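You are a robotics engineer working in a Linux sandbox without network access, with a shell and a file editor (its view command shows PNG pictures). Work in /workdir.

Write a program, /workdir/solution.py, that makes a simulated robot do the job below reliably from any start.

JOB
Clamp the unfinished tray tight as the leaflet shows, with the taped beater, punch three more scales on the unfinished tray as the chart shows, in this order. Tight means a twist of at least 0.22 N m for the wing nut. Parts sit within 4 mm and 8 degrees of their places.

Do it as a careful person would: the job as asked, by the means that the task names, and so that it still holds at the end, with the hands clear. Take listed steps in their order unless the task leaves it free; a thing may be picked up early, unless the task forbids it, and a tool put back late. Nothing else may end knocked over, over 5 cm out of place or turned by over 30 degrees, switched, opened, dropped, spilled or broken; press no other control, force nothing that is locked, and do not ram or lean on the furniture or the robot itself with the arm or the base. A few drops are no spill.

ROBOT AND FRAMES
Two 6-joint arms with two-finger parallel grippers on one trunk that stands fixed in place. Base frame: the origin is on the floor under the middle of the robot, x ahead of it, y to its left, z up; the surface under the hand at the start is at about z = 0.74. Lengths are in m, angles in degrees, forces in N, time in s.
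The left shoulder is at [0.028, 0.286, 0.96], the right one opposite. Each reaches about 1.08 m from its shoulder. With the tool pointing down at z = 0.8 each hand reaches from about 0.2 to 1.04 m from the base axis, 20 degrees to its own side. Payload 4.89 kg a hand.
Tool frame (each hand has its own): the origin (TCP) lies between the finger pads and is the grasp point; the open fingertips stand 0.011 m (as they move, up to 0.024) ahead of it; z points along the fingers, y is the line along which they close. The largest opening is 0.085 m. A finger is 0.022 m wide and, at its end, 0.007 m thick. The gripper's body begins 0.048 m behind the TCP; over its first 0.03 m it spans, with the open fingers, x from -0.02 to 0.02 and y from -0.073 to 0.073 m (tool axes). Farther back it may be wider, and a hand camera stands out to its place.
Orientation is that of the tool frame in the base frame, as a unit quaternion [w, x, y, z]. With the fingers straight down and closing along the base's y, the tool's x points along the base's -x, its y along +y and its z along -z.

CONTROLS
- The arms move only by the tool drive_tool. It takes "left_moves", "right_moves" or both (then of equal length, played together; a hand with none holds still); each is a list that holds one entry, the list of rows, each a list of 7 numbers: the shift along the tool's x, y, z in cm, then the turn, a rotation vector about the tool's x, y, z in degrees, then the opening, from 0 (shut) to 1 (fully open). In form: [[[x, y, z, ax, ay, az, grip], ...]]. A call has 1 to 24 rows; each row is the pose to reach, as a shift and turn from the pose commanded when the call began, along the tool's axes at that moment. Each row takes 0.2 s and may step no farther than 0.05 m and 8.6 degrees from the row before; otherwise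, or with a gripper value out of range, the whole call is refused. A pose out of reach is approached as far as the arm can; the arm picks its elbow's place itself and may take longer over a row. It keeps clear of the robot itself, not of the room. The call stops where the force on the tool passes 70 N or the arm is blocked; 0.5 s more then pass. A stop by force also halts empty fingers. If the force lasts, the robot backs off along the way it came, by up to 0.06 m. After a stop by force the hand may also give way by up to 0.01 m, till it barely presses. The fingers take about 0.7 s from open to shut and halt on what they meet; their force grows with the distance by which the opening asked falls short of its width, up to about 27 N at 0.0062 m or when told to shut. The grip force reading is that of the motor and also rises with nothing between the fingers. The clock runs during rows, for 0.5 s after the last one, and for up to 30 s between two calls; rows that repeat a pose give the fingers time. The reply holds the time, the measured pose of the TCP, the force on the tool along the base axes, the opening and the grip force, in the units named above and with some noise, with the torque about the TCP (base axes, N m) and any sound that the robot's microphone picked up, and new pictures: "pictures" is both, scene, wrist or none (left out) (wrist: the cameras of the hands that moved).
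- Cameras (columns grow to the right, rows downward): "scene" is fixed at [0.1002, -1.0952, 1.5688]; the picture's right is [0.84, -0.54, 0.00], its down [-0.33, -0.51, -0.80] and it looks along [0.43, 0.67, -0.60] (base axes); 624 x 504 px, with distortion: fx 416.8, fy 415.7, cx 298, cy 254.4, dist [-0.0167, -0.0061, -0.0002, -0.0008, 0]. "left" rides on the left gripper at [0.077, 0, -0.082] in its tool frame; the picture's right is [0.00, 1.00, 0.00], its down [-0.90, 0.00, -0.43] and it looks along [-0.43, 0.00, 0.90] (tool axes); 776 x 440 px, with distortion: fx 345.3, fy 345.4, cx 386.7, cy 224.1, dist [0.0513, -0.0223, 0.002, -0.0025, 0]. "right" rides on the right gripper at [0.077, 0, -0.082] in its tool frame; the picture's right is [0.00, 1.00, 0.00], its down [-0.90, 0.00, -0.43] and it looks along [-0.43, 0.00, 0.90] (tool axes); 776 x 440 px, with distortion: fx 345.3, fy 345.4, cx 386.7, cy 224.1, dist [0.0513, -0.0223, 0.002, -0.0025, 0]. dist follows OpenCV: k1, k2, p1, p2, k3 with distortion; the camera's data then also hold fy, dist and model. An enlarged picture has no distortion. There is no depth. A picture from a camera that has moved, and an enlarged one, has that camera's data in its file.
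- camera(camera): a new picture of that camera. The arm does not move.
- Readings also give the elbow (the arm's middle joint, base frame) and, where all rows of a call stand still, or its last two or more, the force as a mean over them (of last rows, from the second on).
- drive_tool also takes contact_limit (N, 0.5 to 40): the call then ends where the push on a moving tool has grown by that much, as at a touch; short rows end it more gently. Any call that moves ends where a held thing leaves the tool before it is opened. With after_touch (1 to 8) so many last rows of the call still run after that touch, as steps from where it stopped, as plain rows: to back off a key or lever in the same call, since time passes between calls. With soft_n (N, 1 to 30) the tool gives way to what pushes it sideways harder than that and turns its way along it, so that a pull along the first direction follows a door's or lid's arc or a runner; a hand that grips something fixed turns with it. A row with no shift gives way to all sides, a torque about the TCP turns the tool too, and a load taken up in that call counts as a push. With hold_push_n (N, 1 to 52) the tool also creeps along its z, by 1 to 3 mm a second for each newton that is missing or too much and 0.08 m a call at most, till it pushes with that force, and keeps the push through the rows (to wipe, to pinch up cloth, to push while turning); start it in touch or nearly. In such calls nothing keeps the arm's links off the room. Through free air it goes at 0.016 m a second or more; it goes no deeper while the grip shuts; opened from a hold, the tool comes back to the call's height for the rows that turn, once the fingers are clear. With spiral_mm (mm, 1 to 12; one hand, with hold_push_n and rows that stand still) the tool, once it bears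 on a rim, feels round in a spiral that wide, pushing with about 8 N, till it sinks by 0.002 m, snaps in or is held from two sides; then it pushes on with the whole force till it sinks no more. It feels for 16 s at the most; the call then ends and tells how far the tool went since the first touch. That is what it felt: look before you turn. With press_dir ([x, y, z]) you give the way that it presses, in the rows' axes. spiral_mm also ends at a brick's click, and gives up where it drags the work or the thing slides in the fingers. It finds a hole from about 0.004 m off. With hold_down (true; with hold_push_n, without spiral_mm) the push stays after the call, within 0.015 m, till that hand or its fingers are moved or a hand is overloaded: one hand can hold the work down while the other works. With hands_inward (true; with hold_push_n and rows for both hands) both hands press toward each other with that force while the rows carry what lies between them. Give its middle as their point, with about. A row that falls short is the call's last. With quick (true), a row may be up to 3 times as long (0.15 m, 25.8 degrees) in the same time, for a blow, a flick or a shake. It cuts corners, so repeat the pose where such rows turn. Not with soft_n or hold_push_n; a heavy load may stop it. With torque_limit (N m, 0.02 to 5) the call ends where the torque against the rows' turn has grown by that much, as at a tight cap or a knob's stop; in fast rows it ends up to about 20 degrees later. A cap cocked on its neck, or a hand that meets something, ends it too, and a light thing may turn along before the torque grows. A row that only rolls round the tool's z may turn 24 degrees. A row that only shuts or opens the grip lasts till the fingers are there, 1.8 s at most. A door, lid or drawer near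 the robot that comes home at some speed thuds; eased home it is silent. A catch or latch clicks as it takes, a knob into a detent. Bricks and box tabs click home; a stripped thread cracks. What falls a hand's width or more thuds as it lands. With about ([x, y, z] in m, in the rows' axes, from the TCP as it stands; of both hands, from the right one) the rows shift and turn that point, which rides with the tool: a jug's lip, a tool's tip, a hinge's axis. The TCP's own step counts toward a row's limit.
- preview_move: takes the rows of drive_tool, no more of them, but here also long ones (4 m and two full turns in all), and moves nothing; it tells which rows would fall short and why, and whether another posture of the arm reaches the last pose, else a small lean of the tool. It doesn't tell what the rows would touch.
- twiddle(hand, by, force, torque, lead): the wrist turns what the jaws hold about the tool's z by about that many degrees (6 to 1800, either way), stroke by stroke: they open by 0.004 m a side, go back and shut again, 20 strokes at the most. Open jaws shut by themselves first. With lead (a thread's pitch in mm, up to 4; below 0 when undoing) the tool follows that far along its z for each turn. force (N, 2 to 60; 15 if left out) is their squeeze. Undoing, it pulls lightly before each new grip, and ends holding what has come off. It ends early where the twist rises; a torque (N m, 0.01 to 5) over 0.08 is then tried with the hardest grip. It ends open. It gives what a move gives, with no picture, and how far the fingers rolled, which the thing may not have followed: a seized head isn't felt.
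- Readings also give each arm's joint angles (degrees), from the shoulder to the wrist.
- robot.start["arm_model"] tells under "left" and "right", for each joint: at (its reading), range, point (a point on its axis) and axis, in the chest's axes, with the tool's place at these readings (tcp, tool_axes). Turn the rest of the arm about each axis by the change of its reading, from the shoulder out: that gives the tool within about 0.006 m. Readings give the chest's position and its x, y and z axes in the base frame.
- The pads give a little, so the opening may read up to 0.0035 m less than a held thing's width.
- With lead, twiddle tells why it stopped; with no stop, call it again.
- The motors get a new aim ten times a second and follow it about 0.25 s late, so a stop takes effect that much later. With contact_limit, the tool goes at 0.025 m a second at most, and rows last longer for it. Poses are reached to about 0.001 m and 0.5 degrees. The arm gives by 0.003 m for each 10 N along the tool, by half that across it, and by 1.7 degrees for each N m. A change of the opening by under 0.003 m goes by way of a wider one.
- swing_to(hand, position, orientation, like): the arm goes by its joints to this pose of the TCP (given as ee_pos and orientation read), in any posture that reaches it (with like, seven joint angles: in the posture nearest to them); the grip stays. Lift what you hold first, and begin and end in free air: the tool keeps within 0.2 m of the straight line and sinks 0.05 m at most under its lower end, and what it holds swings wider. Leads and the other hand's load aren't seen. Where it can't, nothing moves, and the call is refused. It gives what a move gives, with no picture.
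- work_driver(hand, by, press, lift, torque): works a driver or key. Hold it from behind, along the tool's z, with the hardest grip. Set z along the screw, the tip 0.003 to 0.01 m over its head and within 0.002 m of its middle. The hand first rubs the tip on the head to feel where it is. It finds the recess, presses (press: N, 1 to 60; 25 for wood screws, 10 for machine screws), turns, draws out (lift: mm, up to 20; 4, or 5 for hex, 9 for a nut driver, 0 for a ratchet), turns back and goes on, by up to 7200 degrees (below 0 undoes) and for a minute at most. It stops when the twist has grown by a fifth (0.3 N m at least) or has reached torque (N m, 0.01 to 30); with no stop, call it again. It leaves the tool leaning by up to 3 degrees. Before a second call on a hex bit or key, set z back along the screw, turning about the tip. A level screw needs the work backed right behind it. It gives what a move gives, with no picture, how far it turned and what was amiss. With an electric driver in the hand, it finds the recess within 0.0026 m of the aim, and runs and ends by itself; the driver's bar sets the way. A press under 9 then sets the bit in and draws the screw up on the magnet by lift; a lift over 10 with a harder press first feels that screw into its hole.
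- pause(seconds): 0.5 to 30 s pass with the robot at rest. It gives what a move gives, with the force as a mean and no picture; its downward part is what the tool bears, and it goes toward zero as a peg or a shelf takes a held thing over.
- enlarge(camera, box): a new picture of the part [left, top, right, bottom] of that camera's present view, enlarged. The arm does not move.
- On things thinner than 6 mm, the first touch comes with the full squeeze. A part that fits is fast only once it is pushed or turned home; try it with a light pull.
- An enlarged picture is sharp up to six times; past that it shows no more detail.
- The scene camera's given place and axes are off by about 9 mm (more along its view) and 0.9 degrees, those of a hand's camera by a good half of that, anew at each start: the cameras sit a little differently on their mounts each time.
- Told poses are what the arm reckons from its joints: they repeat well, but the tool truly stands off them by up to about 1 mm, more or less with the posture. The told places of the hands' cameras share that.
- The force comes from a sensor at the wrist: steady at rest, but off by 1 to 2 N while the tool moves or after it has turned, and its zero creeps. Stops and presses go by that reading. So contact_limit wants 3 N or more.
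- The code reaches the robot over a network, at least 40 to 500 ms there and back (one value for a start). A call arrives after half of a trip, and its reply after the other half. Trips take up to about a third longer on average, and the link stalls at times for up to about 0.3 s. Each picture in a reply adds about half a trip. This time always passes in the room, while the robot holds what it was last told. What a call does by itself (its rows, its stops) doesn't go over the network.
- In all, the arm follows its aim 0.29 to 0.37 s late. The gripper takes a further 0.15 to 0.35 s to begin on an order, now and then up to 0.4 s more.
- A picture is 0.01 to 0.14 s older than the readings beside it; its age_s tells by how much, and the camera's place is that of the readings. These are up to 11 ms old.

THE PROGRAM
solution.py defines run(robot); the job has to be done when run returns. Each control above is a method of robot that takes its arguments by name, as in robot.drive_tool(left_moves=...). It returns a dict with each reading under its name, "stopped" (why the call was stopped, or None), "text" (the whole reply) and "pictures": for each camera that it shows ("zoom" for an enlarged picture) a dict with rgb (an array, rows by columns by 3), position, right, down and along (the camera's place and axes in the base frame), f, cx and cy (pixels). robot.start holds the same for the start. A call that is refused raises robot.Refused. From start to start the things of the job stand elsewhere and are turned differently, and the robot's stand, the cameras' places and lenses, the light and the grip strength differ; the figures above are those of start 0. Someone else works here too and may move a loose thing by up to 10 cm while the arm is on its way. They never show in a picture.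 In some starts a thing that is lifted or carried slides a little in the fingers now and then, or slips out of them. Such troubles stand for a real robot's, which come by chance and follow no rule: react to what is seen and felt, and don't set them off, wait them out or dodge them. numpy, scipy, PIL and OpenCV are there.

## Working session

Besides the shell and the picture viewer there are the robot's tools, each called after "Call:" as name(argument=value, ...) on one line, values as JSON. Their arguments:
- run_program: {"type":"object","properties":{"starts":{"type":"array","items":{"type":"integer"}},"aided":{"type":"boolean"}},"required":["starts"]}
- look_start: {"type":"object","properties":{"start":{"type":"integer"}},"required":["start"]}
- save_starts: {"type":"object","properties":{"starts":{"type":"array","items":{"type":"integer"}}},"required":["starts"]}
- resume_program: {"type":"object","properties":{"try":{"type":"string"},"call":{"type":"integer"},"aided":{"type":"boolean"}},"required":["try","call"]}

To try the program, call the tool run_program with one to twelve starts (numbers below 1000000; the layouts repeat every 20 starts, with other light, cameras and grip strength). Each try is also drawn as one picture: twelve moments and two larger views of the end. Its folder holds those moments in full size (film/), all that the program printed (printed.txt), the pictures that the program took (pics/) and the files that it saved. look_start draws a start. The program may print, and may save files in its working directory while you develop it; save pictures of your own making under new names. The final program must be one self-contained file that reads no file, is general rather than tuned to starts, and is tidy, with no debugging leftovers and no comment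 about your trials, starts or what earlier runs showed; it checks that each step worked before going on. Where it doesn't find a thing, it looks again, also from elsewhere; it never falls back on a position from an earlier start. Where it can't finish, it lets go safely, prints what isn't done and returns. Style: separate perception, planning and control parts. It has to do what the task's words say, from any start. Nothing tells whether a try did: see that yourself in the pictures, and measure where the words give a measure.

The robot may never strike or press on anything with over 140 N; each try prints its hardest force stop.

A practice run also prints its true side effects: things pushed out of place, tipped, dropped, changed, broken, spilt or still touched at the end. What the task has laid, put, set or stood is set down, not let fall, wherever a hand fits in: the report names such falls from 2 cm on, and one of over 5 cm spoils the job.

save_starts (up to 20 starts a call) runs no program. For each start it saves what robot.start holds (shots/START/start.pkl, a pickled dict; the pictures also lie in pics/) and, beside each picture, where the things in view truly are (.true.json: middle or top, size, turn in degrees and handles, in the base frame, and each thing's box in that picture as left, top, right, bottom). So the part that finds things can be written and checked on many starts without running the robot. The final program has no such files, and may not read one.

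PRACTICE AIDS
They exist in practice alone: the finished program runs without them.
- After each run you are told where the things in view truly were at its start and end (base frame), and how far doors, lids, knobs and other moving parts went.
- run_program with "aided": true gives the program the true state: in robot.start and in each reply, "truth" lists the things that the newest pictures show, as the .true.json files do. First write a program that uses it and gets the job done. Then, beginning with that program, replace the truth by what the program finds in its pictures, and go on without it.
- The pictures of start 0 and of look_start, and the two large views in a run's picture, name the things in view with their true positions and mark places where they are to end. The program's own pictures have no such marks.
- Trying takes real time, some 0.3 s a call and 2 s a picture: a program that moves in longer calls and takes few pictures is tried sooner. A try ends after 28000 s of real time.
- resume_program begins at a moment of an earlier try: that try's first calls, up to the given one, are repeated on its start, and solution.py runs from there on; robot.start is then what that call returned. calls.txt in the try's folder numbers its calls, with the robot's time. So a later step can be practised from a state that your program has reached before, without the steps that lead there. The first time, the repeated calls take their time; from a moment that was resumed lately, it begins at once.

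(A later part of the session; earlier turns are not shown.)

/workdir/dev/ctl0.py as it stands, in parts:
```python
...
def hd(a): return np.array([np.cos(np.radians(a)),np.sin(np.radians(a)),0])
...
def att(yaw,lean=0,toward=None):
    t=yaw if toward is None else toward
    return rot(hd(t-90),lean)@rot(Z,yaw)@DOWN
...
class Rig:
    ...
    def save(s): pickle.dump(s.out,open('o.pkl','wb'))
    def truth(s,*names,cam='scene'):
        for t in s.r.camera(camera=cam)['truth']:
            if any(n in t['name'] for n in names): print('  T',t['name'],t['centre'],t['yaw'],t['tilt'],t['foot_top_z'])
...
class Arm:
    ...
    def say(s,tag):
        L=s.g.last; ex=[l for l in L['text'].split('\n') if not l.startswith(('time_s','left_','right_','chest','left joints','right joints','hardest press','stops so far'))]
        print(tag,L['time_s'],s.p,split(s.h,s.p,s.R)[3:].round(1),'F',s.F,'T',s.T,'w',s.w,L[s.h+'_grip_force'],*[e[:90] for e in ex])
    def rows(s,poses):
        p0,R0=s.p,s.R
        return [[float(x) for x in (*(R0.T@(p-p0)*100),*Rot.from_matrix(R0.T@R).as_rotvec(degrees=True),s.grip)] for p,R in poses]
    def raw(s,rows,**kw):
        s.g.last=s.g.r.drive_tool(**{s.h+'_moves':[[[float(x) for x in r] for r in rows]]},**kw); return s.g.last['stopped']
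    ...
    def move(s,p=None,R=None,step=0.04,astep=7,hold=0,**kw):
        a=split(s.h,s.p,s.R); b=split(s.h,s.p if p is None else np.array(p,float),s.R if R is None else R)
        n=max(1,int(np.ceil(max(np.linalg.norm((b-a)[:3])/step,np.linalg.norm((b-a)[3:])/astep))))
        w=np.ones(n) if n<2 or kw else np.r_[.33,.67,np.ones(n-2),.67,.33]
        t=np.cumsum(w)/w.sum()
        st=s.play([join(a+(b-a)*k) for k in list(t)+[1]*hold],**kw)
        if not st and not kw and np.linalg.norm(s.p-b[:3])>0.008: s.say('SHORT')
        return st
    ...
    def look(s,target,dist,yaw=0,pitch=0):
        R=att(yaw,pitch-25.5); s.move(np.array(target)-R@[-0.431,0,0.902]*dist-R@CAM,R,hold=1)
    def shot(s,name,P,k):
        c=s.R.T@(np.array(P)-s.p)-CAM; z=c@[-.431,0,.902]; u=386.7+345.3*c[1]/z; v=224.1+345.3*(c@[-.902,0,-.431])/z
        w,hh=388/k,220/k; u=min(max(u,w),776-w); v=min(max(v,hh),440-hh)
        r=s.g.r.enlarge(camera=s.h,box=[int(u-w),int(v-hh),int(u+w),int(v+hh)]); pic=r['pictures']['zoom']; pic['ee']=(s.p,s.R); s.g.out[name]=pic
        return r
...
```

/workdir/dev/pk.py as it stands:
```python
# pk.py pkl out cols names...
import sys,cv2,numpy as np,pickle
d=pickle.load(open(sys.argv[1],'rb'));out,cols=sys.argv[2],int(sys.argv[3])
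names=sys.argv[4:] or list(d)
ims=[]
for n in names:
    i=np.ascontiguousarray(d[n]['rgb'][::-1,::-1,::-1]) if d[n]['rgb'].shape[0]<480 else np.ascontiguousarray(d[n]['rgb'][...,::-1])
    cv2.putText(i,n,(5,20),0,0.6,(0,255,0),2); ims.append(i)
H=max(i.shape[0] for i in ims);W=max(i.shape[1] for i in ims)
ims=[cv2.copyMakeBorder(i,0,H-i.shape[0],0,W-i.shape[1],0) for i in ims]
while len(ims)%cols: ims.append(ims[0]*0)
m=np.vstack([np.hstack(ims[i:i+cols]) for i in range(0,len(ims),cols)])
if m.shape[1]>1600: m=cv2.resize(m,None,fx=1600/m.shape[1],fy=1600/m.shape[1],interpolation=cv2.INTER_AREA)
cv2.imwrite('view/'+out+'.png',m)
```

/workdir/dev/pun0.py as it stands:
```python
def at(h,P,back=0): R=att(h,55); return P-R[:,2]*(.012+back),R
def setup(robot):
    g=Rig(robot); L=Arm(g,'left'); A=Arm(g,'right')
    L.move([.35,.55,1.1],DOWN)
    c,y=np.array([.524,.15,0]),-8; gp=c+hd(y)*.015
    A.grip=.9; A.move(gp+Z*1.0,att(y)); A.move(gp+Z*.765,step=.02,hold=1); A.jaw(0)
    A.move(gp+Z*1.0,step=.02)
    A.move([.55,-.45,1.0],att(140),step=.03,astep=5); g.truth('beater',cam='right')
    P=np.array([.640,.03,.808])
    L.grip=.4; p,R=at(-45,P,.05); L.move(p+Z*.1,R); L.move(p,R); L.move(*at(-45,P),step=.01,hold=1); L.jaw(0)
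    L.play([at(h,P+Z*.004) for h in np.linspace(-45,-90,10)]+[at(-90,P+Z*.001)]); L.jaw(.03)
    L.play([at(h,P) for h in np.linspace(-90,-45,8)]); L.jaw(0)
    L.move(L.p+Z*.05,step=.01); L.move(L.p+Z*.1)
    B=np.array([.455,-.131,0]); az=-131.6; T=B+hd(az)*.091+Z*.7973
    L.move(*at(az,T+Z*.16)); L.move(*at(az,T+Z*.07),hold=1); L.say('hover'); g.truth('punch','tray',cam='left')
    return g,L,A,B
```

Call:
resume_program(try="014_start8", call=340, aided=true)

```text
start 8: the program ran to its end; ended at 808 s after 65 calls; force stops 0; side effects: bench punch is still touched; picture: runs/019_start8/film.png
truly, at the start (base frame, m): ring pad middle [0.694, -0.155, 0.747], turned -172.0 degrees; unfinished tray middle [0.729, -0.612, 0.761], turned -92.0 degrees; clamp strap middle [0.304, -0.046, 0.746], turned -41.0 degrees; clamp strap middle [0.349, -0.402, 0.746], turned -36.0 degrees; wing nut middle [0.294, 0.052, 0.753], turned 45.0 degrees; wing nut middle [0.454, -0.404, 0.753], turned 147.0 degrees; taped beater middle [0.524, 0.15, 0.755], turned -8.0 degrees; orange punch middle [0.639, 0.03, 0.796], turned 0.0 degrees; clamping leaflet middle [0.914, -0.184, 0.873], turned -90.0 degrees
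truly, at the end (base frame, m): unfinished tray middle [0.455, -0.132, 0.805], turned -89.0 degrees; clamp strap middle [0.455, -0.31, 0.831], turned -90.0 degrees; wing nut middle [0.455, -0.309, 0.85], turned -21.0 degrees; taped beater middle [0.425, -0.295, 1.013], turned 113.0 degrees; orange punch middle [0.373, -0.167, 0.855], turned -157.0 degrees
e on the tool changed by as much as was asked; the c
btouch 769.9 [ 0.461  -0.2827  0.9029] [  0.1  -0.  130.2] F [-0.1 -0.7 -2.4] T [ 0.05 -0.09  0.01] w 0.0469 27.9 stopped in row 12 (right hand): the force on the tool changed by as much as was asked; the
  T taped beater [0.472, -0.295, 0.886] 130.0 21 [0.809, 0.964]
  T orange punch [0.387, -0.188, 0.843] -140.0 2 [0.795, 0.891]
hit 773.7 [ 0.4613 -0.2827  1.0027] [ -0.1   0.  130.1] F [-0.5 -0.4 -4.6] T [ 0.11 -0.03 -0.01] w 0.0469 27.5
L 773.7 [ 0.3932 -0.1832  0.865 ] [ -35.3   42.2 -140.2] F [ 0.   0.4 -0.6] T [-0.06  0.02  0.05] w 0.0122 27.7
  T taped beater [0.472, -0.295, 0.987] 130.0 19 [0.914, 1.059]
  T orange punch [0.387, -0.188, 0.843] -140.0 2 [0.795, 0.891]
touch 779.2 [ 0.3861 -0.1742  0.8648] [ -29.    47.  -148.2] F [-0.4  0.1  0.7] T [-0.03 -0.01  0.03] w 0.0122 27.6 stopped in row 5 (left hand): the force on the tool changed by as much as was asked; the c
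btouch 785.5 [ 0.4391 -0.2819  0.9061] [ -0.1  -0.1 121.6] F [ 0.1  0.1 -3.6] T [0.06 0.04 0.  ] w 0.0469 27.3 stopped in row 10 (right hand): the force on the tool changed by as much as was asked; the
  T taped beater [0.448, -0.296, 0.89] 122.0 17 [0.822, 0.958]
  T orange punch [0.379, -0.178, 0.843] -148.0 3 [0.795, 0.891]
hit 789.4 [ 0.4386 -0.2822  1.0259] [ -0.1  -0.1 121.6] F [-0.6 -0.1 -4.1] T [ 0.09 -0.04 -0.01] w 0.0469 28.2
L 789.4 [ 0.3862 -0.174   0.865 ] [ -29.    47.  -148.2] F [0.5 0.2 0.4] T [-0.01 -0.02 -0.01] w 0.0122 27.7
  T taped beater [0.447, -0.296, 1.014] 122.0 9 [0.97, 1.057]
  T orange punch [0.379, -0.178, 0.843] -148.0 2 [0.795, 0.891]
touch 794.9 [ 0.3806 -0.1633  0.8651] [ -21.7   50.8 -156.8] F [0.2 0.5 1.2] T [-0.01 -0.01  0.04] w 0.0122 27.9 stopped in row 5 (left hand): the force on the tool changed by as much as was asked; the c
btouch 802.0 [ 0.4175 -0.2781  0.8949] [ -0.   -0.3 113.3] F [ 0.1 -0.5 -2.8] T [0.15 0.02 0.02] w 0.0469 27.1 stopped in row 15 (right hand): the force on the tool changed by as much as was asked; the
  T taped beater [0.424, -0.293, 0.882] 113.0 10 [0.835, 0.929]
  T orange punch [0.373, -0.167, 0.843] -157.0 2 [0.795, 0.891]
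hit 805.9 [ 0.4167 -0.2781  1.0085] [ -0.   -0.3 113.3] F [-0.4 -0.5 -4.4] T [ 0.14 -0.01  0.  ] w 0.0462 26.2
L 805.9 [ 0.3807 -0.1632  0.8651] [ -21.7   50.6 -156.8] F [0.6 0.4 0.4] T [-0.02  0.    0.03] w 0.0122 27.2
  T taped beater [0.424, -0.295, 1.013] 113.0 10 [0.966, 1.06]
  T orange punch [0.373, -0.167, 0.843] -157.0 2 [0.795, 0.891]
```

```bash
cd /workdir; head -14 runs/019_start8/printed.txt | cut -c1-200;  python dev/pk.py runs/019_start8/o.pkl a 2; ls runs/019_start8/film
```

```text
  T taped beater [0.562, -0.459, 0.989] 140.0 0 [0.974, 1.005]
hover 741.6 [ 0.4013 -0.1911  0.8738] [ -41.3   36.7 -131.7] F [-1.2 -3.1  1.2] T [-0.09  0.02 -0.14] w 0.0122 27.8
  T unfinished tray [0.455, -0.131, 0.805] -89.0 0 [0.784, 0.826]
  T orange punch [0.396, -0.197, 0.852] -132.0 3 [0.804, 0.9]
touch 745.0 [ 0.401  -0.192   0.8649] [ -41.3   36.7 -131.7] F [-0.7  0.1  1.7] T [ 0.05 -0.13  0.07] w 0.0122 28.3 stopped in row 6 (left hand): the force on the tool changed by as much as was asked;
btouch 754.1 [ 0.4825 -0.2796  0.8733] [  0.1  -0.  138.3] F [-0.1  0.  -4.5] T [ 0.11  0.07 -0.01] w 0.0469 27.6 stopped in row 20 (right hand): the force on the tool changed by as much as was asked;
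  T taped beater [0.495, -0.291, 0.86] 138.0 20 [0.783, 0.936]
  T orange punch [0.396, -0.198, 0.843] -131.0 2 [0.795, 0.891]
hit 757.8 [ 0.4823 -0.2803  0.9329] [ -0.1  -0.1 138.2] F [-0.6 -0.3 -4.6] T [ 0.1  -0.05 -0.03] w 0.0469 28.0
L 757.8 [ 0.4013 -0.192   0.865 ] [ -41.1   36.4 -131.4] F [-0.3  0.  -0.3] T [ 0.02 -0.05  0.03] w 0.0122 27.5
  T taped beater [0.495, -0.291, 0.92] 138.0 20 [0.845, 0.995]
  T orange punch [0.396, -0.198, 0.843] -131.0 2 [0.795, 0.891]
touch 763.3 [ 0.393  -0.1833  0.8649] [ -35.3   42.2 -140.2] F [-0.4  0.2  1.1] T [-0.03  0.01  0.02] w 0.0122 27.5 stopped in row 6 (left hand): the force on the tool changed by as much as was asked;
btouch 769.9 [ 0.461  -0.2827  0.9029] [  0.1  -0.  130.2] F [-0.1 -0.7 -2.4] T [ 0.05 -0.09  0.01] w 0.0469 27.9 stopped in row 12 (right hand): the force on the tool changed by as much as was asked;
00_682s.png
01_720s.png
02_754s.png
03_758s.png
04_770s.png
05_774s.png
06_774s.png
07_786s.png
08_790s.png
09_802s.png
10_806s.png
11_808s.png
```

View /workdir/view/a.png

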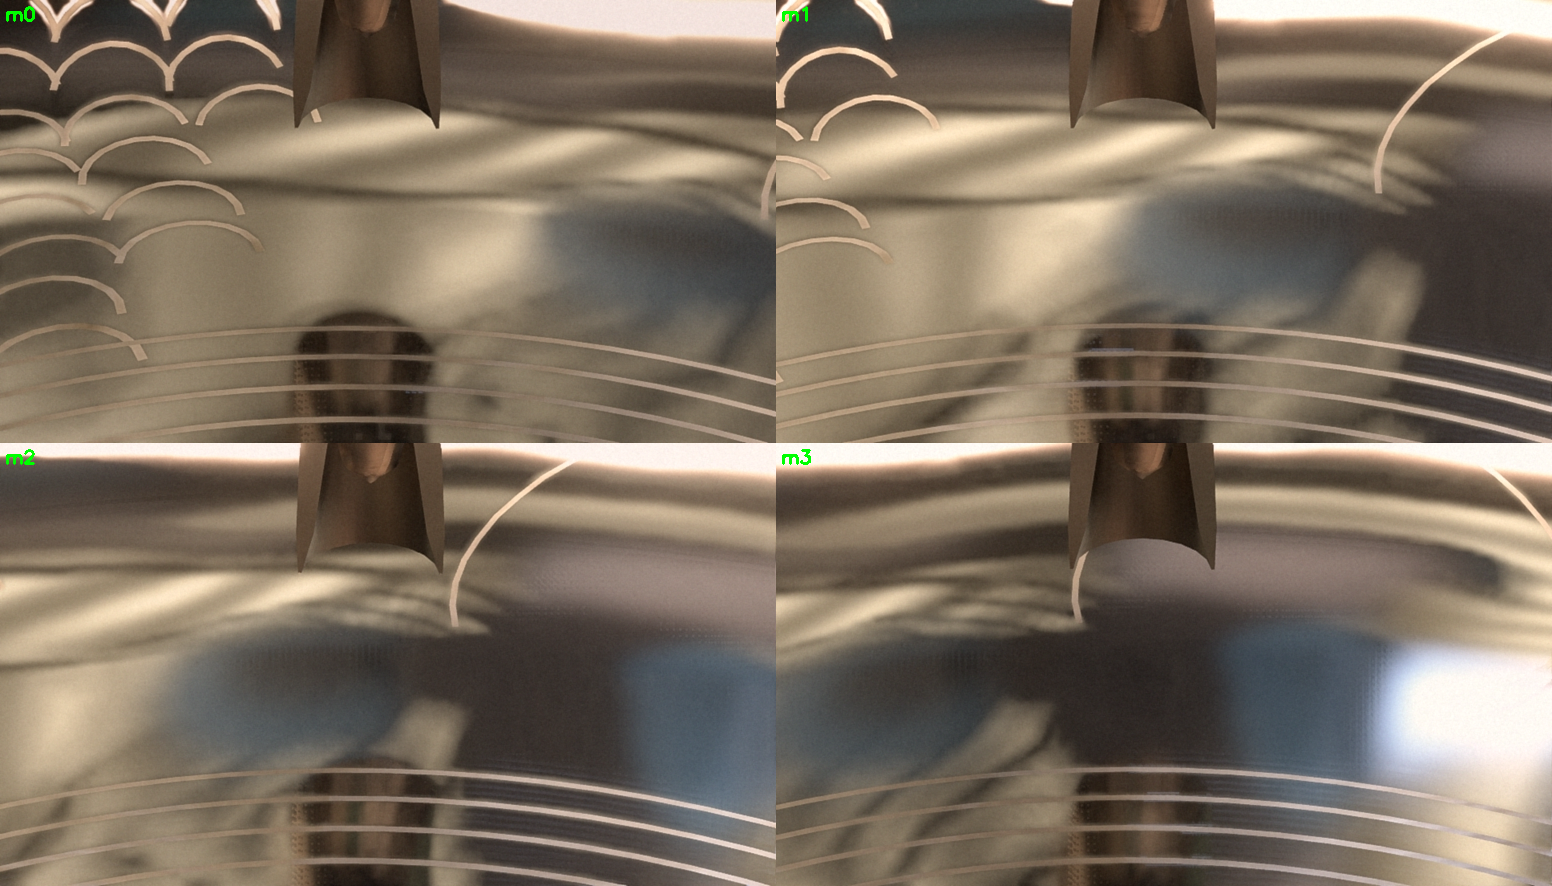

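```bash
cd /workdir; cat >> dev/pun0.py <<'E'
def level(A):
    p=np.array([.62,-.5,.98]); A.move(p,att(140)); p[2]=.85; A.move(p); p[2]=.7645; A.move(p,step=.015,hold=1); p[2]=.98; A.move(p)
E
cat dev/ctl0.py dev/pun0.py > solution.py; cat >> solution.py <<'E'
def run(robot):
    g,L,A,B=setup(robot)
    for i,(H,dl,n,hold) in enumerate(((.135,.01,1,1),(.125,.02,1,1),(.115,.033,1,1),(.25,.045,2,0))):
        az=-131.6-8.37*(i%2); T=B+hd(az)*(.091+.0078*(i//2))+Z*.7973
        L.move(*at(az,T+Z*.066),hold=1); L.move(L.p-Z*.012,step=.002,contact_limit=3)
        p=T+hd(az+90)*.12+hd(az)*.002; p[2]=.916+H
        A.move(p,att(az+270),hold=1); g.truth('beater')
        A.raw([[0,0,(H+dl)*100*(k+1)/n,0,0,0,0] for k in range(n)]+[[0,0,(H+dl)*100,0,0,0,0]]*hold+[[0,0,(H+dl-.1)*100,0,0,0,0]],quick=True); A.say('hit'); L.say('L'); g.truth('beater','punch')
        L.move(L.p+Z*.012,hold=1); L.shot(f'm{i}',T,4); level(A)
    g.save()
E
```

```text
(no output)
```

Call:
resume_program(try="014_start8", call=340, aided=true)

```text
start 8: the program ran to its end; ended at 819 s after 69 calls; force stops 0; side effects: bench punch is still touched; picture: runs/020_start8/film.png
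truly, at the start (base frame, m): ring pad middle [0.694, -0.155, 0.747], turned -172.0 degrees; unfinished tray middle [0.729, -0.612, 0.761], turned -92.0 degrees; clamp strap middle [0.304, -0.046, 0.746], turned -41.0 degrees; clamp strap middle [0.349, -0.402, 0.746], turned -36.0 degrees; wing nut middle [0.294, 0.052, 0.753], turned 45.0 degrees; wing nut middle [0.454, -0.404, 0.753], turned 147.0 degrees; taped beater middle [0.524, 0.15, 0.755], turned -8.0 degrees; orange punch middle [0.639, 0.03, 0.796], turned 0.0 degrees; clamping leaflet middle [0.914, -0.184, 0.873], turned -90.0 degrees
truly, at the end (base frame, m): unfinished tray middle [0.455, -0.132, 0.805], turned -89.0 degrees; clamp strap middle [0.455, -0.31, 0.831], turned -90.0 degrees; wing nut middle [0.455, -0.309, 0.85], turned -22.0 degrees; taped beater middle [0.636, -0.512, 0.958], turned 140.0 degrees; orange punch middle [0.388, -0.192, 0.855], turned -139.0 degrees
  T taped beater [0.563, -0.461, 0.989] 140.0 4 [0.961, 1.016]
hover 741.0 [ 0.4015 -0.1915  0.8821] [ -41.7   36.4 -131.6] F [-3.2 -1.9 22.3] T [-0.04  0.27 -0.11] w 0.0099 27.8
  T unfinished tray [0.455, -0.131, 0.805] -89.0 0 [0.784, 0.826]
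  T orange punch [0.398, -0.195, 0.843] -130.0 2 [0.795, 0.891]
SHORT 742.5 [ 0.4021 -0.1917  0.8796] [ -41.7   37.1 -131.8] F [-7.2 -0.1 47.8] T [-0.2   0.54 -0.15] w 0.0099 28.0
  T taped beater [0.496, -0.292, 1.038] 139.0 4 [1.01, 1.067]
hit 748.0 [ 0.4826 -0.2805  1.0051] [  0.1  -0.  138.5] F [ 1.1  1.3 -4.6] T [-0.13  0.27 -0.09] w 0.0469 28.1
L 748.0 [ 0.4005 -0.1918  0.8799] [ -40.7   36.4 -131.8] F [0.5 0.6 4.3] T [-0.01  0.01  0.  ] w 0.0099 28.0
  T taped beater [0.496, -0.292, 0.993] 139.0 5 [0.963, 1.024]
  T orange punch [0.398, -0.195, 0.843] -131.0 1 [0.795, 0.891]
SHORT 761.6 [ 0.3952 -0.1851  0.8799] [ -36.3   42.1 -140.1] F [ 2.6 -4.2 22.6] T [-0.33 -0.03  0.01] w 0.0099 28.1
  T taped beater [0.473, -0.296, 1.03] 130.0 1 [1.013, 1.046]
hit 767.5 [ 0.4607 -0.282   0.9956] [ -0.2  -0.2 130.1] F [ 1.1  1.2 -4.4] T [-0.09  0.24 -0.07] w 0.0469 27.8
L 767.5 [ 0.3931 -0.1841  0.8801] [ -35.1   42.2 -140.1] F [ 0.1  0.5 -0.3] T [-0.06  0.01  0.04] w 0.0099 27.7
  T taped beater [0.473, -0.297, 0.981] 130.0 18 [0.911, 1.051]
  T orange punch [0.39, -0.187, 0.843] -139.0 1 [0.795, 0.891]
SHORT 781.1 [ 0.3967 -0.197   0.8798] [ -41.2   36.8 -131.2] F [-3.5  5.  22.8] T [ 0.24  0.32 -0.02] w 0.0099 28.0
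  T taped beater [0.491, -0.298, 1.015] 139.0 0 [0.999, 1.031]
hit 787.0 [ 0.4772 -0.2857  0.9817] [ -0.1   0.  138.5] F [ 1.5  1.5 -4.7] T [-0.15  0.29 -0.08] w 0.0473 28.1
L 787.0 [ 0.3956 -0.1979  0.8797] [ -41.4   36.4 -131.2] F [ 0.  -0.2 -0.6] T [ 0.01 -0.01 -0.02] w 0.0099 28.4
  T taped beater [0.491, -0.298, 0.959] 139.0 23 [0.875, 1.042]
  T orange punch [0.394, -0.2, 0.843] -131.0 1 [0.795, 0.891]
SHORT 800.8 [ 0.3897 -0.1902  0.8793] [ -36.2   42.  -140.5] F [ 2.1 -4.6 22.7] T [-0.44  0.03  0.  ] w 0.0099 27.5
  T taped beater [0.466, -0.302, 1.15] 130.0 0 [1.134, 1.166]
hit 807.1 [ 0.4545 -0.2876  0.9708] [ -0.    0.3 130.4] F [ 1.   1.6 -4.3] T [-0.15  0.23 -0.08] w 0.0469 28.4
L 807.1 [ 0.3901 -0.19    0.8794] [ -36.1   41.9 -140.4] F [-0.1 -0.3  0.3] T [-0.01 -0.01  0.  ] w 0.0099 27.6
  T taped beater [0.467, -0.302, 0.952] 130.0 9 [0.909, 0.995]
  T orange punch [0.389, -0.192, 0.843] -139.0 1 [0.795, 0.891]
```

```bash
cd /workdir; python dev/pk.py runs/020_start8/o.pkl a 2
```

```text
(no output)
```

View /workdir/view/a.png

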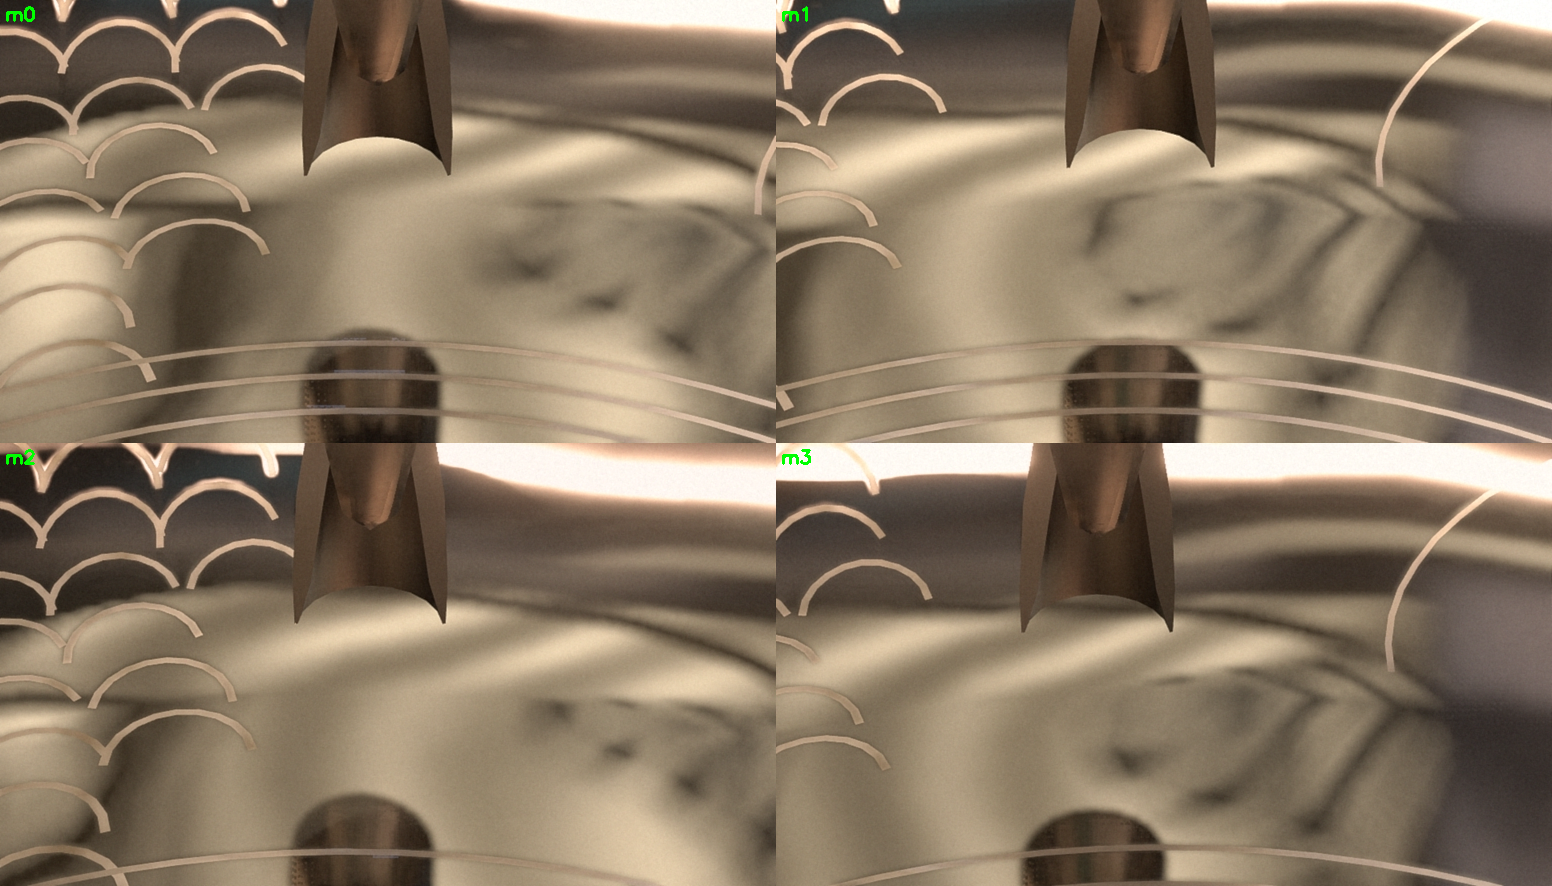

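```bash
cd /workdir; sed -i 's/L.move(\*at(az,T+Z\*.07),hold=1)/L.move(*at(az,T+Z*.09),hold=1)/' dev/pun0.py; cat >> dev/pun0.py <<'E'
def swing(A,p,yaw,path):
    # path: (height of TCP over contact, head-up pitch deg)
    ps=[(p+Z*h,att(yaw,a)) for h,a in path]
    A.move(*ps[0],hold=1); A.raw(A.rows(ps[1:]),quick=True)
E
cat dev/ctl0.py dev/pun0.py > solution.py; cat >> solution.py <<'E'
def run(robot):
    g,L,A,B=setup(robot)
    for i,path in enumerate(([(.11,0),(-.035,0),(-.035,0),(.1,0)],[(.12,18),(-.025,-7),(-.025,-7),(.1,10)],[(.25,40),(.105,15),(-.04,-10),(-.04,-10),(.1,10)])):
        az=-131.6-8.37*(i%2); T=B+hd(az)*(.091+.0078*(i//2))+Z*.7973
        L.move(*at(az,T+Z*.09),hold=1); L.move(L.p-Z*.04,step=.002,contact_limit=3); L.raw([[0]*7]*4,hold_push_n=8,hold_down=True,press_dir=[float(x) for x in L.R.T@-Z]); L.say('hold')
        p=T+hd(az+90)*.12+hd(az)*.002; p[2]=.916
        swing(A,p,az+270,path); A.say('hit'); L.say('L')
        if i==2: print(g.last['text'])
        g.truth('beater','punch')
        L.move(L.p+Z*.016,hold=1); L.shot(f'm{i}',T,4); level(A)
    g.save()
E
```

```text
(no output)
```

Call:
resume_program(try="014_start8", call=340, aided=true)

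```text
start 8: the program ran to its end; ended at 814 s after 57 calls; force stops 0; side effects: bench punch is still touched; picture: runs/021_start8/film.png
truly, at the start (base frame, m): ring pad middle [0.694, -0.155, 0.747], turned -172.0 degrees; unfinished tray middle [0.729, -0.612, 0.761], turned -92.0 degrees; clamp strap middle [0.304, -0.046, 0.746], turned -41.0 degrees; clamp strap middle [0.349, -0.402, 0.746], turned -36.0 degrees; wing nut middle [0.294, 0.052, 0.753], turned 45.0 degrees; wing nut middle [0.454, -0.404, 0.753], turned 147.0 degrees; taped beater middle [0.524, 0.15, 0.755], turned -8.0 degrees; orange punch middle [0.639, 0.03, 0.796], turned 0.0 degrees; clamping leaflet middle [0.914, -0.184, 0.873], turned -90.0 degrees
truly, at the end (base frame, m): unfinished tray middle [0.455, -0.132, 0.805], turned -89.0 degrees; clamp strap middle [0.455, -0.31, 0.831], turned -90.0 degrees; wing nut middle [0.455, -0.309, 0.85], turned -22.0 degrees; taped beater middle [0.634, -0.513, 0.972], turned 140.0 degrees; orange punch middle [0.39, -0.203, 0.856], turned -132.0 degrees
18  0.8939] [ -41.1   36.4 -131.7] F [-1.3 -3.   1.5] T [-0.06  0.   -0.12] w 0.0122 27.9
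  T unfinished tray [0.455, -0.131, 0.805] -89.0 0 [0.784, 0.826]
  T orange punch [0.395, -0.198, 0.874] -132.0 1 [0.826, 0.922]
hold 748.9 [ 0.4022 -0.1921  0.8628] [ -41.1   36.9 -131.3] F [-1.5  0.9  8. ] T [ 0.04  0.07 -0.01] w 0.0122 28.3
hit 753.0 [ 0.483  -0.2803  1.0154] [ -0.2  -0.2 138.4] F [ 1.3  1.7 -4.9] T [-0.18  0.28 -0.06] w 0.0469 27.6
L 753.0 [ 0.4019 -0.1915  0.8629] [ -41.1   36.8 -131.5] F [-1.   1.1  7.9] T [-0.07  0.09  0.03] w 0.0122 27.3
  T taped beater [0.497, -0.292, 1.0] 138.0 36 [0.883, 1.117]
  T orange punch [0.396, -0.197, 0.843] -132.0 2 [0.795, 0.891]
hold 772.7 [ 0.3932 -0.1831  0.8627] [ -35.6   42.2 -140. ] F [-0.3  0.3  7.6] T [ 0.    0.18 -0.06] w 0.0122 27.7
hit 777.3 [ 0.461  -0.2829  1.0155] [  7.5   6.3 130.4] F [ 1.7  1.4 -4.6] T [-0.1   0.3  -0.03] w 0.0469 27.1
L 777.3 [ 0.3933 -0.183   0.8628] [ -35.6   42.1 -140.2] F [ 0.4 -0.4  7.7] T [-0.02  0.03  0.  ] w 0.0122 27.8
  T taped beater [0.471, -0.294, 1.002] 130.0 23 [0.919, 1.085]
  T orange punch [0.387, -0.188, 0.843] -140.0 2 [0.795, 0.891]
hold 797.0 [ 0.3964 -0.1969  0.8633] [ -41.5   36.8 -131.7] F [-0.7  1.4  7.9] T [0.01 0.05 0.03] w 0.0122 28.4
hit 802.1 [ 0.4777 -0.2859  1.0155] [  6.4   7.6 138.3] F [ 1.8  1.5 -4. ] T [-0.14  0.33 -0.02] w 0.0469 27.2
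L 802.1 [ 0.3966 -0.1968  0.8633] [ -41.4   36.7 -131.7] F [0.9 2.  6.1] T [ 0.04 -0.05  0.03] w 0.0122 27.8
time_s: 802.1
left_ee_pos: [0.3966, -0.1968, 0.8633]
left_orientation: [0.191, 0.808, 0.362, -0.423]
left_ft_force: [0.9, 2.0, 6.1]
left_still pressing with: 8
left_ft_torque: [0.04, -0.05, 0.03]
left_width: 0.0122
left_grip_force: 27.8
left_joint angles: [33.3, 38.8, 0.0, 94.7, 121.7, 35.5, -104.6]
left_elbow: [0.2789, 0.268, 1.2909]
right_ee_pos: [0.4777, -0.2859, 1.0155]
right_orientation: [-0.028, 0.931, -0.355, -0.082]
right_ft_force: [1.8, 1.5, -4.0]
right_ft_torque: [-0.14, 0.33, -0.02]
right_width: 0.0469
right_grip_force: 27.2
right_joint angles: [-3.4, -4.2, 0.0, 111.4, 99.2, 84.1, -142.1]
right_elbow: [0.029, -0.4111, 1.384]
right joints allow a turn about the tool's z of: [310.0, -30.0]
chest position: [-0.0001, 0.0, 0.9599]
chest axes: [[1.0, -0.0001, -0.0001], [0.0001, 1.0, 0.0], [0.0001, 0.0, 1.0]]
hardest press of base, trunk or arm so far: 83 N
stops so far: 1
  T taped beater [0.489, -0.296, 0.999] 138.0 36 [0.881, 1.118]
  T orange punch [0.391, -0.203, 0.843] -132.0 2 [0.795, 0.891]
```

```bash
cd /workdir; python dev/pk.py runs/021_start8/o.pkl a 2; head -12 runs/021_start8/printed.txt
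```

```text
  T taped beater [0.563, -0.459, 0.988] 140.0 2 [0.968, 1.008]
hover 741.2 [ 0.4006 -0.1918  0.8939] [ -41.1   36.4 -131.7] F [-1.3 -3.   1.5] T [-0.06  0.   -0.12] w 0.0122 27.9
  T unfinished tray [0.455, -0.131, 0.805] -89.0 0 [0.784, 0.826]
  T orange punch [0.395, -0.198, 0.874] -132.0 1 [0.826, 0.922]
hold 748.9 [ 0.4022 -0.1921  0.8628] [ -41.1   36.9 -131.3] F [-1.5  0.9  8. ] T [ 0.04  0.07 -0.01] w 0.0122 28.3
hit 753.0 [ 0.483  -0.2803  1.0154] [ -0.2  -0.2 138.4] F [ 1.3  1.7 -4.9] T [-0.18  0.28 -0.06] w 0.0469 27.6
L 753.0 [ 0.4019 -0.1915  0.8629] [ -41.1   36.8 -131.5] F [-1.   1.1  7.9] T [-0.07  0.09  0.03] w 0.0122 27.3
  T taped beater [0.497, -0.292, 1.0] 138.0 36 [0.883, 1.117]
  T orange punch [0.396, -0.197, 0.843] -132.0 2 [0.795, 0.891]
hold 772.7 [ 0.3932 -0.1831  0.8627] [ -35.6   42.2 -140. ] F [-0.3  0.3  7.6] T [ 0.    0.18 -0.06] w 0.0122 27.7
hit 777.3 [ 0.461  -0.2829  1.0155] [  7.5   6.3 130.4] F [ 1.7  1.4 -4.6] T [-0.1   0.3  -0.03] w 0.0469 27.1
L 777.3 [ 0.3933 -0.183   0.8628] [ -35.6   42.1 -140.2] F [ 0.4 -0.4  7.7] T [-0.02  0.03  0.  ] w 0.0122 27.8
```

View /workdir/view/a.png

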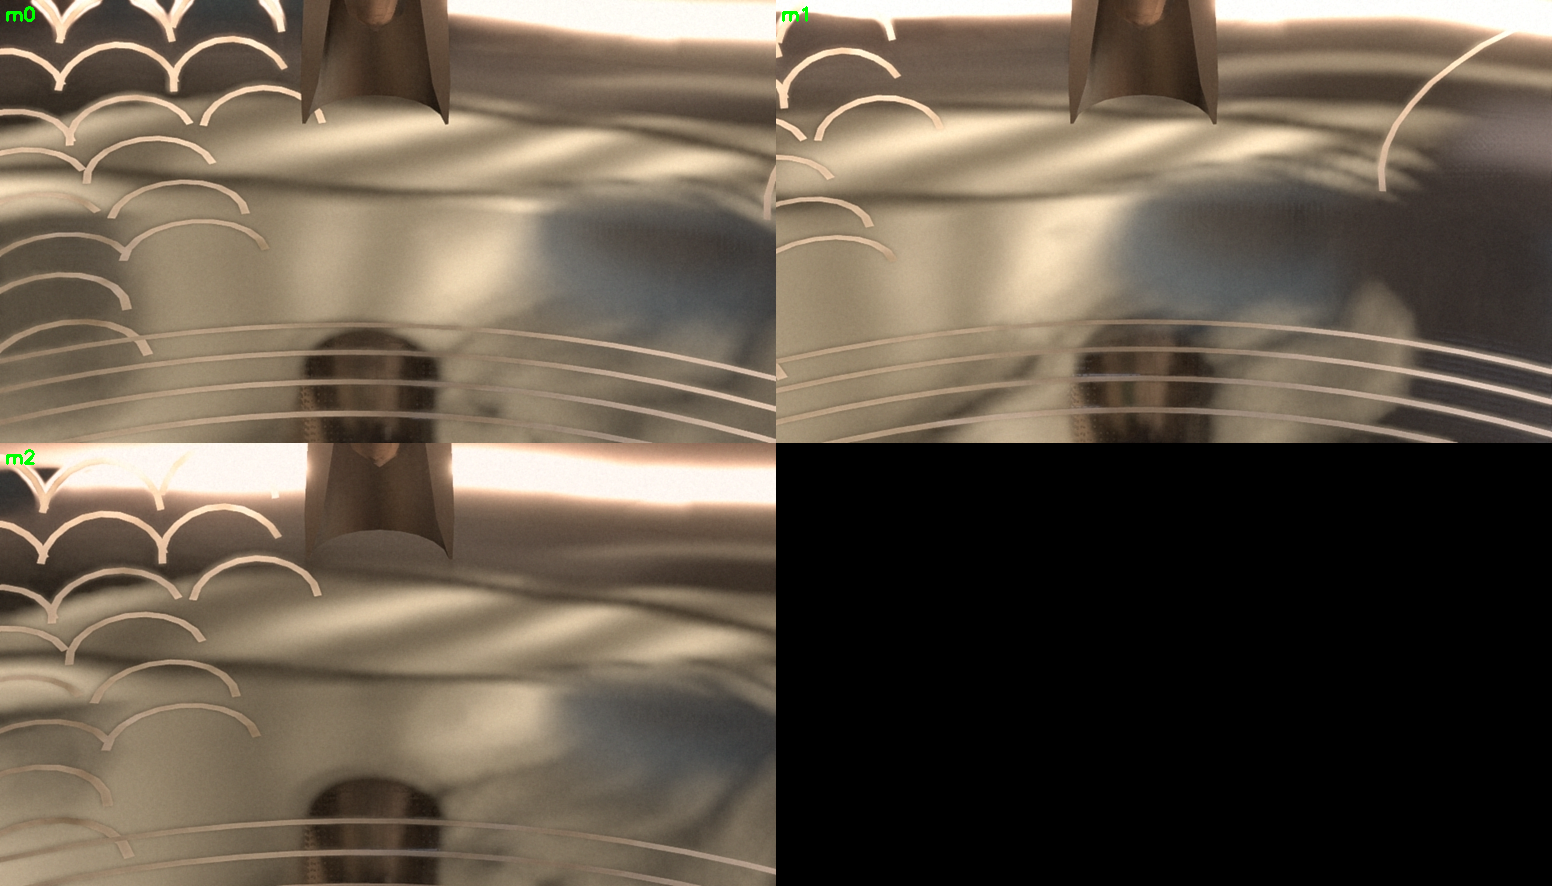

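```bash
cd /workdir; cat dev/ctl0.py dev/pun0.py > solution.py; cat >> solution.py <<'E'
def run(robot):
    g,L,A,B=setup(robot)
    for i,(d,path,n) in enumerate(((.07,[(.12,0),(-.02,0),(-.02,0),(.1,0)],1),(.045,[(.12,0),(-.02,0),(-.02,0),(.1,0)],1),(.14,[(.25,40),(.105,15),(-.04,-10),(.1,10)],3))):
        az=-131.6-8.37*(i%2); T=B+hd(az)*(.091+.0078*(i//2))+Z*.7973
        L.move(*at(az,T+Z*.09),hold=1); L.move(L.p-Z*.04,step=.002,contact_limit=3); L.raw([[0]*7]*4,hold_push_n=4,hold_down=True,press_dir=[float(x) for x in L.R.T@-Z]); L.say('hold')
        if i==0: L.shot('contact',T,4)
        p=T+hd(az+90)*d+hd(az)*.006; p[2]=.916
        for k in range(n):
            swing(A,p,az+270,path); A.say('hit'); g.truth('beater','punch'); level(A)
        L.move(L.p+Z*.016,hold=1); L.shot(f'm{i}',T,4)
    L.move(L.p+Z*.1); L.look(T,.2,-130,5); L.shot('top',T,3)
    g.save()
E
```

```text
(no output)
```

Call:
resume_program(try="014_start8", call=340, aided=true)

```text
start 8: the program ran to its end; ended at 850 s after 75 calls; force stops 0; side effects: bench punch tipped; bench punch is still touched; picture: runs/022_start8/film.png
truly, at the start (base frame, m): ring pad middle [0.694, -0.155, 0.747], turned -172.0 degrees; unfinished tray middle [0.729, -0.612, 0.761], turned -92.0 degrees; clamp strap middle [0.304, -0.046, 0.746], turned -41.0 degrees; clamp strap middle [0.349, -0.402, 0.746], turned -36.0 degrees; wing nut middle [0.294, 0.052, 0.753], turned 45.0 degrees; wing nut middle [0.454, -0.404, 0.753], turned 147.0 degrees; taped beater middle [0.524, 0.15, 0.755], turned -8.0 degrees; orange punch middle [0.639, 0.03, 0.796], turned 0.0 degrees; clamping leaflet middle [0.914, -0.184, 0.873], turned -90.0 degrees
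truly, at the end (base frame, m): unfinished tray middle [0.455, -0.132, 0.805], turned -89.0 degrees; clamp strap middle [0.455, -0.31, 0.831], turned -90.0 degrees; wing nut middle [0.455, -0.309, 0.85], turned -21.0 degrees; taped beater middle [0.637, -0.515, 0.953], turned 140.0 degrees; orange punch middle [0.384, -0.212, 0.88], turned -129.0 degrees
  T taped beater [0.564, -0.461, 0.988] 140.0 3 [0.965, 1.011]
hover 740.9 [ 0.4011 -0.1909  0.8944] [ -41.    36.4 -131.7] F [-1.5 -3.1  1.2] T [-0.07  0.01 -0.11] w 0.0122 27.9
  T unfinished tray [0.455, -0.131, 0.805] -89.0 0 [0.784, 0.826]
  T orange punch [0.396, -0.197, 0.875] -130.0 3 [0.827, 0.923]
hold 748.6 [ 0.4015 -0.1922  0.8624] [ -40.9   36.5 -131.7] F [-0.5  0.7  3.5] T [-0.01  0.02  0.03] w 0.0122 27.9
hit 753.0 [ 0.4424 -0.2501  1.0148] [  0.2  -0.2 138.2] F [ 1.4  0.8 -4.5] T [-0.05  0.29 -0.06] w 0.0469 27.5
  T taped beater [0.456, -0.262, 1.001] 138.0 10 [0.955, 1.048]
  T orange punch [0.396, -0.198, 0.843] -131.0 3 [0.795, 0.891]
hold 773.1 [ 0.3929 -0.1833  0.8624] [ -36.    42.3 -139.7] F [-0.3  0.2  3.1] T [-0.02  0.08  0.  ] w 0.0122 27.5
hit 777.8 [ 0.4096 -0.2276  1.0158] [  0.1  -0.  129.9] F [ 1.5  1.6 -4.9] T [-0.16  0.29 -0.07] w 0.0469 28.0
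  T taped beater [0.423, -0.243, 1.003] 130.0 10 [0.957, 1.049]
  T orange punch [0.387, -0.188, 0.843] -139.0 4 [0.795, 0.891]
hold 798.0 [ 0.3966 -0.1976  0.8626] [ -40.9   36.9 -131.8] F [-0.4  0.1  3.2] T [ 0.07 -0.04  0.03] w 0.0122 27.6
hit 803.0 [ 0.4897 -0.3024  1.0152] [  7.    7.7 138.3] F [ 1.8  0.4 -4.1] T [ 0.01  0.32 -0.01] w 0.0469 28.2
  T taped beater [0.502, -0.313, 0.995] 138.0 21 [0.917, 1.074]
  T orange punch [0.391, -0.203, 0.843] -131.0 4 [0.795, 0.891]
hit 817.9 [ 0.4898 -0.3028  1.0157] [  6.6   7.7 138.3] F [ 1.8  1.4 -4.5] T [-0.12  0.31 -0.03] w 0.0469 27.6
  T taped beater [0.5, -0.312, 0.985] 138.0 25 [0.896, 1.074]
  T orange punch [0.391, -0.203, 0.843] -131.0 4 [0.795, 0.891]
SHORT 825.4 [ 0.621  -0.5003  0.7732] [ -0.4  -0.4 140. ] F [-2.   1.5 17.1] T [-0.19  0.21 -0.05] w 0.0469 28.1
SHORT 827.9 [ 0.6198 -0.5007  0.9708] [ -0.1   0.  140. ] F [ 2.   1.7 -4.6] T [-0.17  0.34 -0.08] w 0.0469 28.0
hit 833.0 [ 0.4898 -0.3024  1.0163] [  6.3   7.7 138.4] F [ 2.2  1.6 -4.2] T [-0.15  0.35  0.  ] w 0.0469 27.7
  T taped beater [0.501, -0.312, 0.983] 138.0 26 [0.89, 1.076]
  T orange punch [0.391, -0.203, 0.843] -131.0 4 [0.795, 0.891]
SHORT 840.5 [ 0.621  -0.5002  0.7731] [ -0.3  -0.4 140.1] F [ 0.2  1.2 17.4] T [-0.19  0.3  -0.01] w 0.0469 27.8
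SHORT 842.9 [ 0.6204 -0.5008  0.9713] [  0.1  -0.  140. ] F [ 1.6  1.5 -4.9] T [-0.15  0.29 -0.07] w 0.0469 28.0
```

```bash
cd /workdir; python dev/pk.py runs/022_start8/o.pkl a 2; head -4 runs/022_start8/printed.txt
```

```text
  T taped beater [0.564, -0.461, 0.988] 140.0 3 [0.965, 1.011]
hover 740.9 [ 0.4011 -0.1909  0.8944] [ -41.    36.4 -131.7] F [-1.5 -3.1  1.2] T [-0.07  0.01 -0.11] w 0.0122 27.9
  T unfinished tray [0.455, -0.131, 0.805] -89.0 0 [0.784, 0.826]
  T orange punch [0.396, -0.197, 0.875] -130.0 3 [0.827, 0.923]
```

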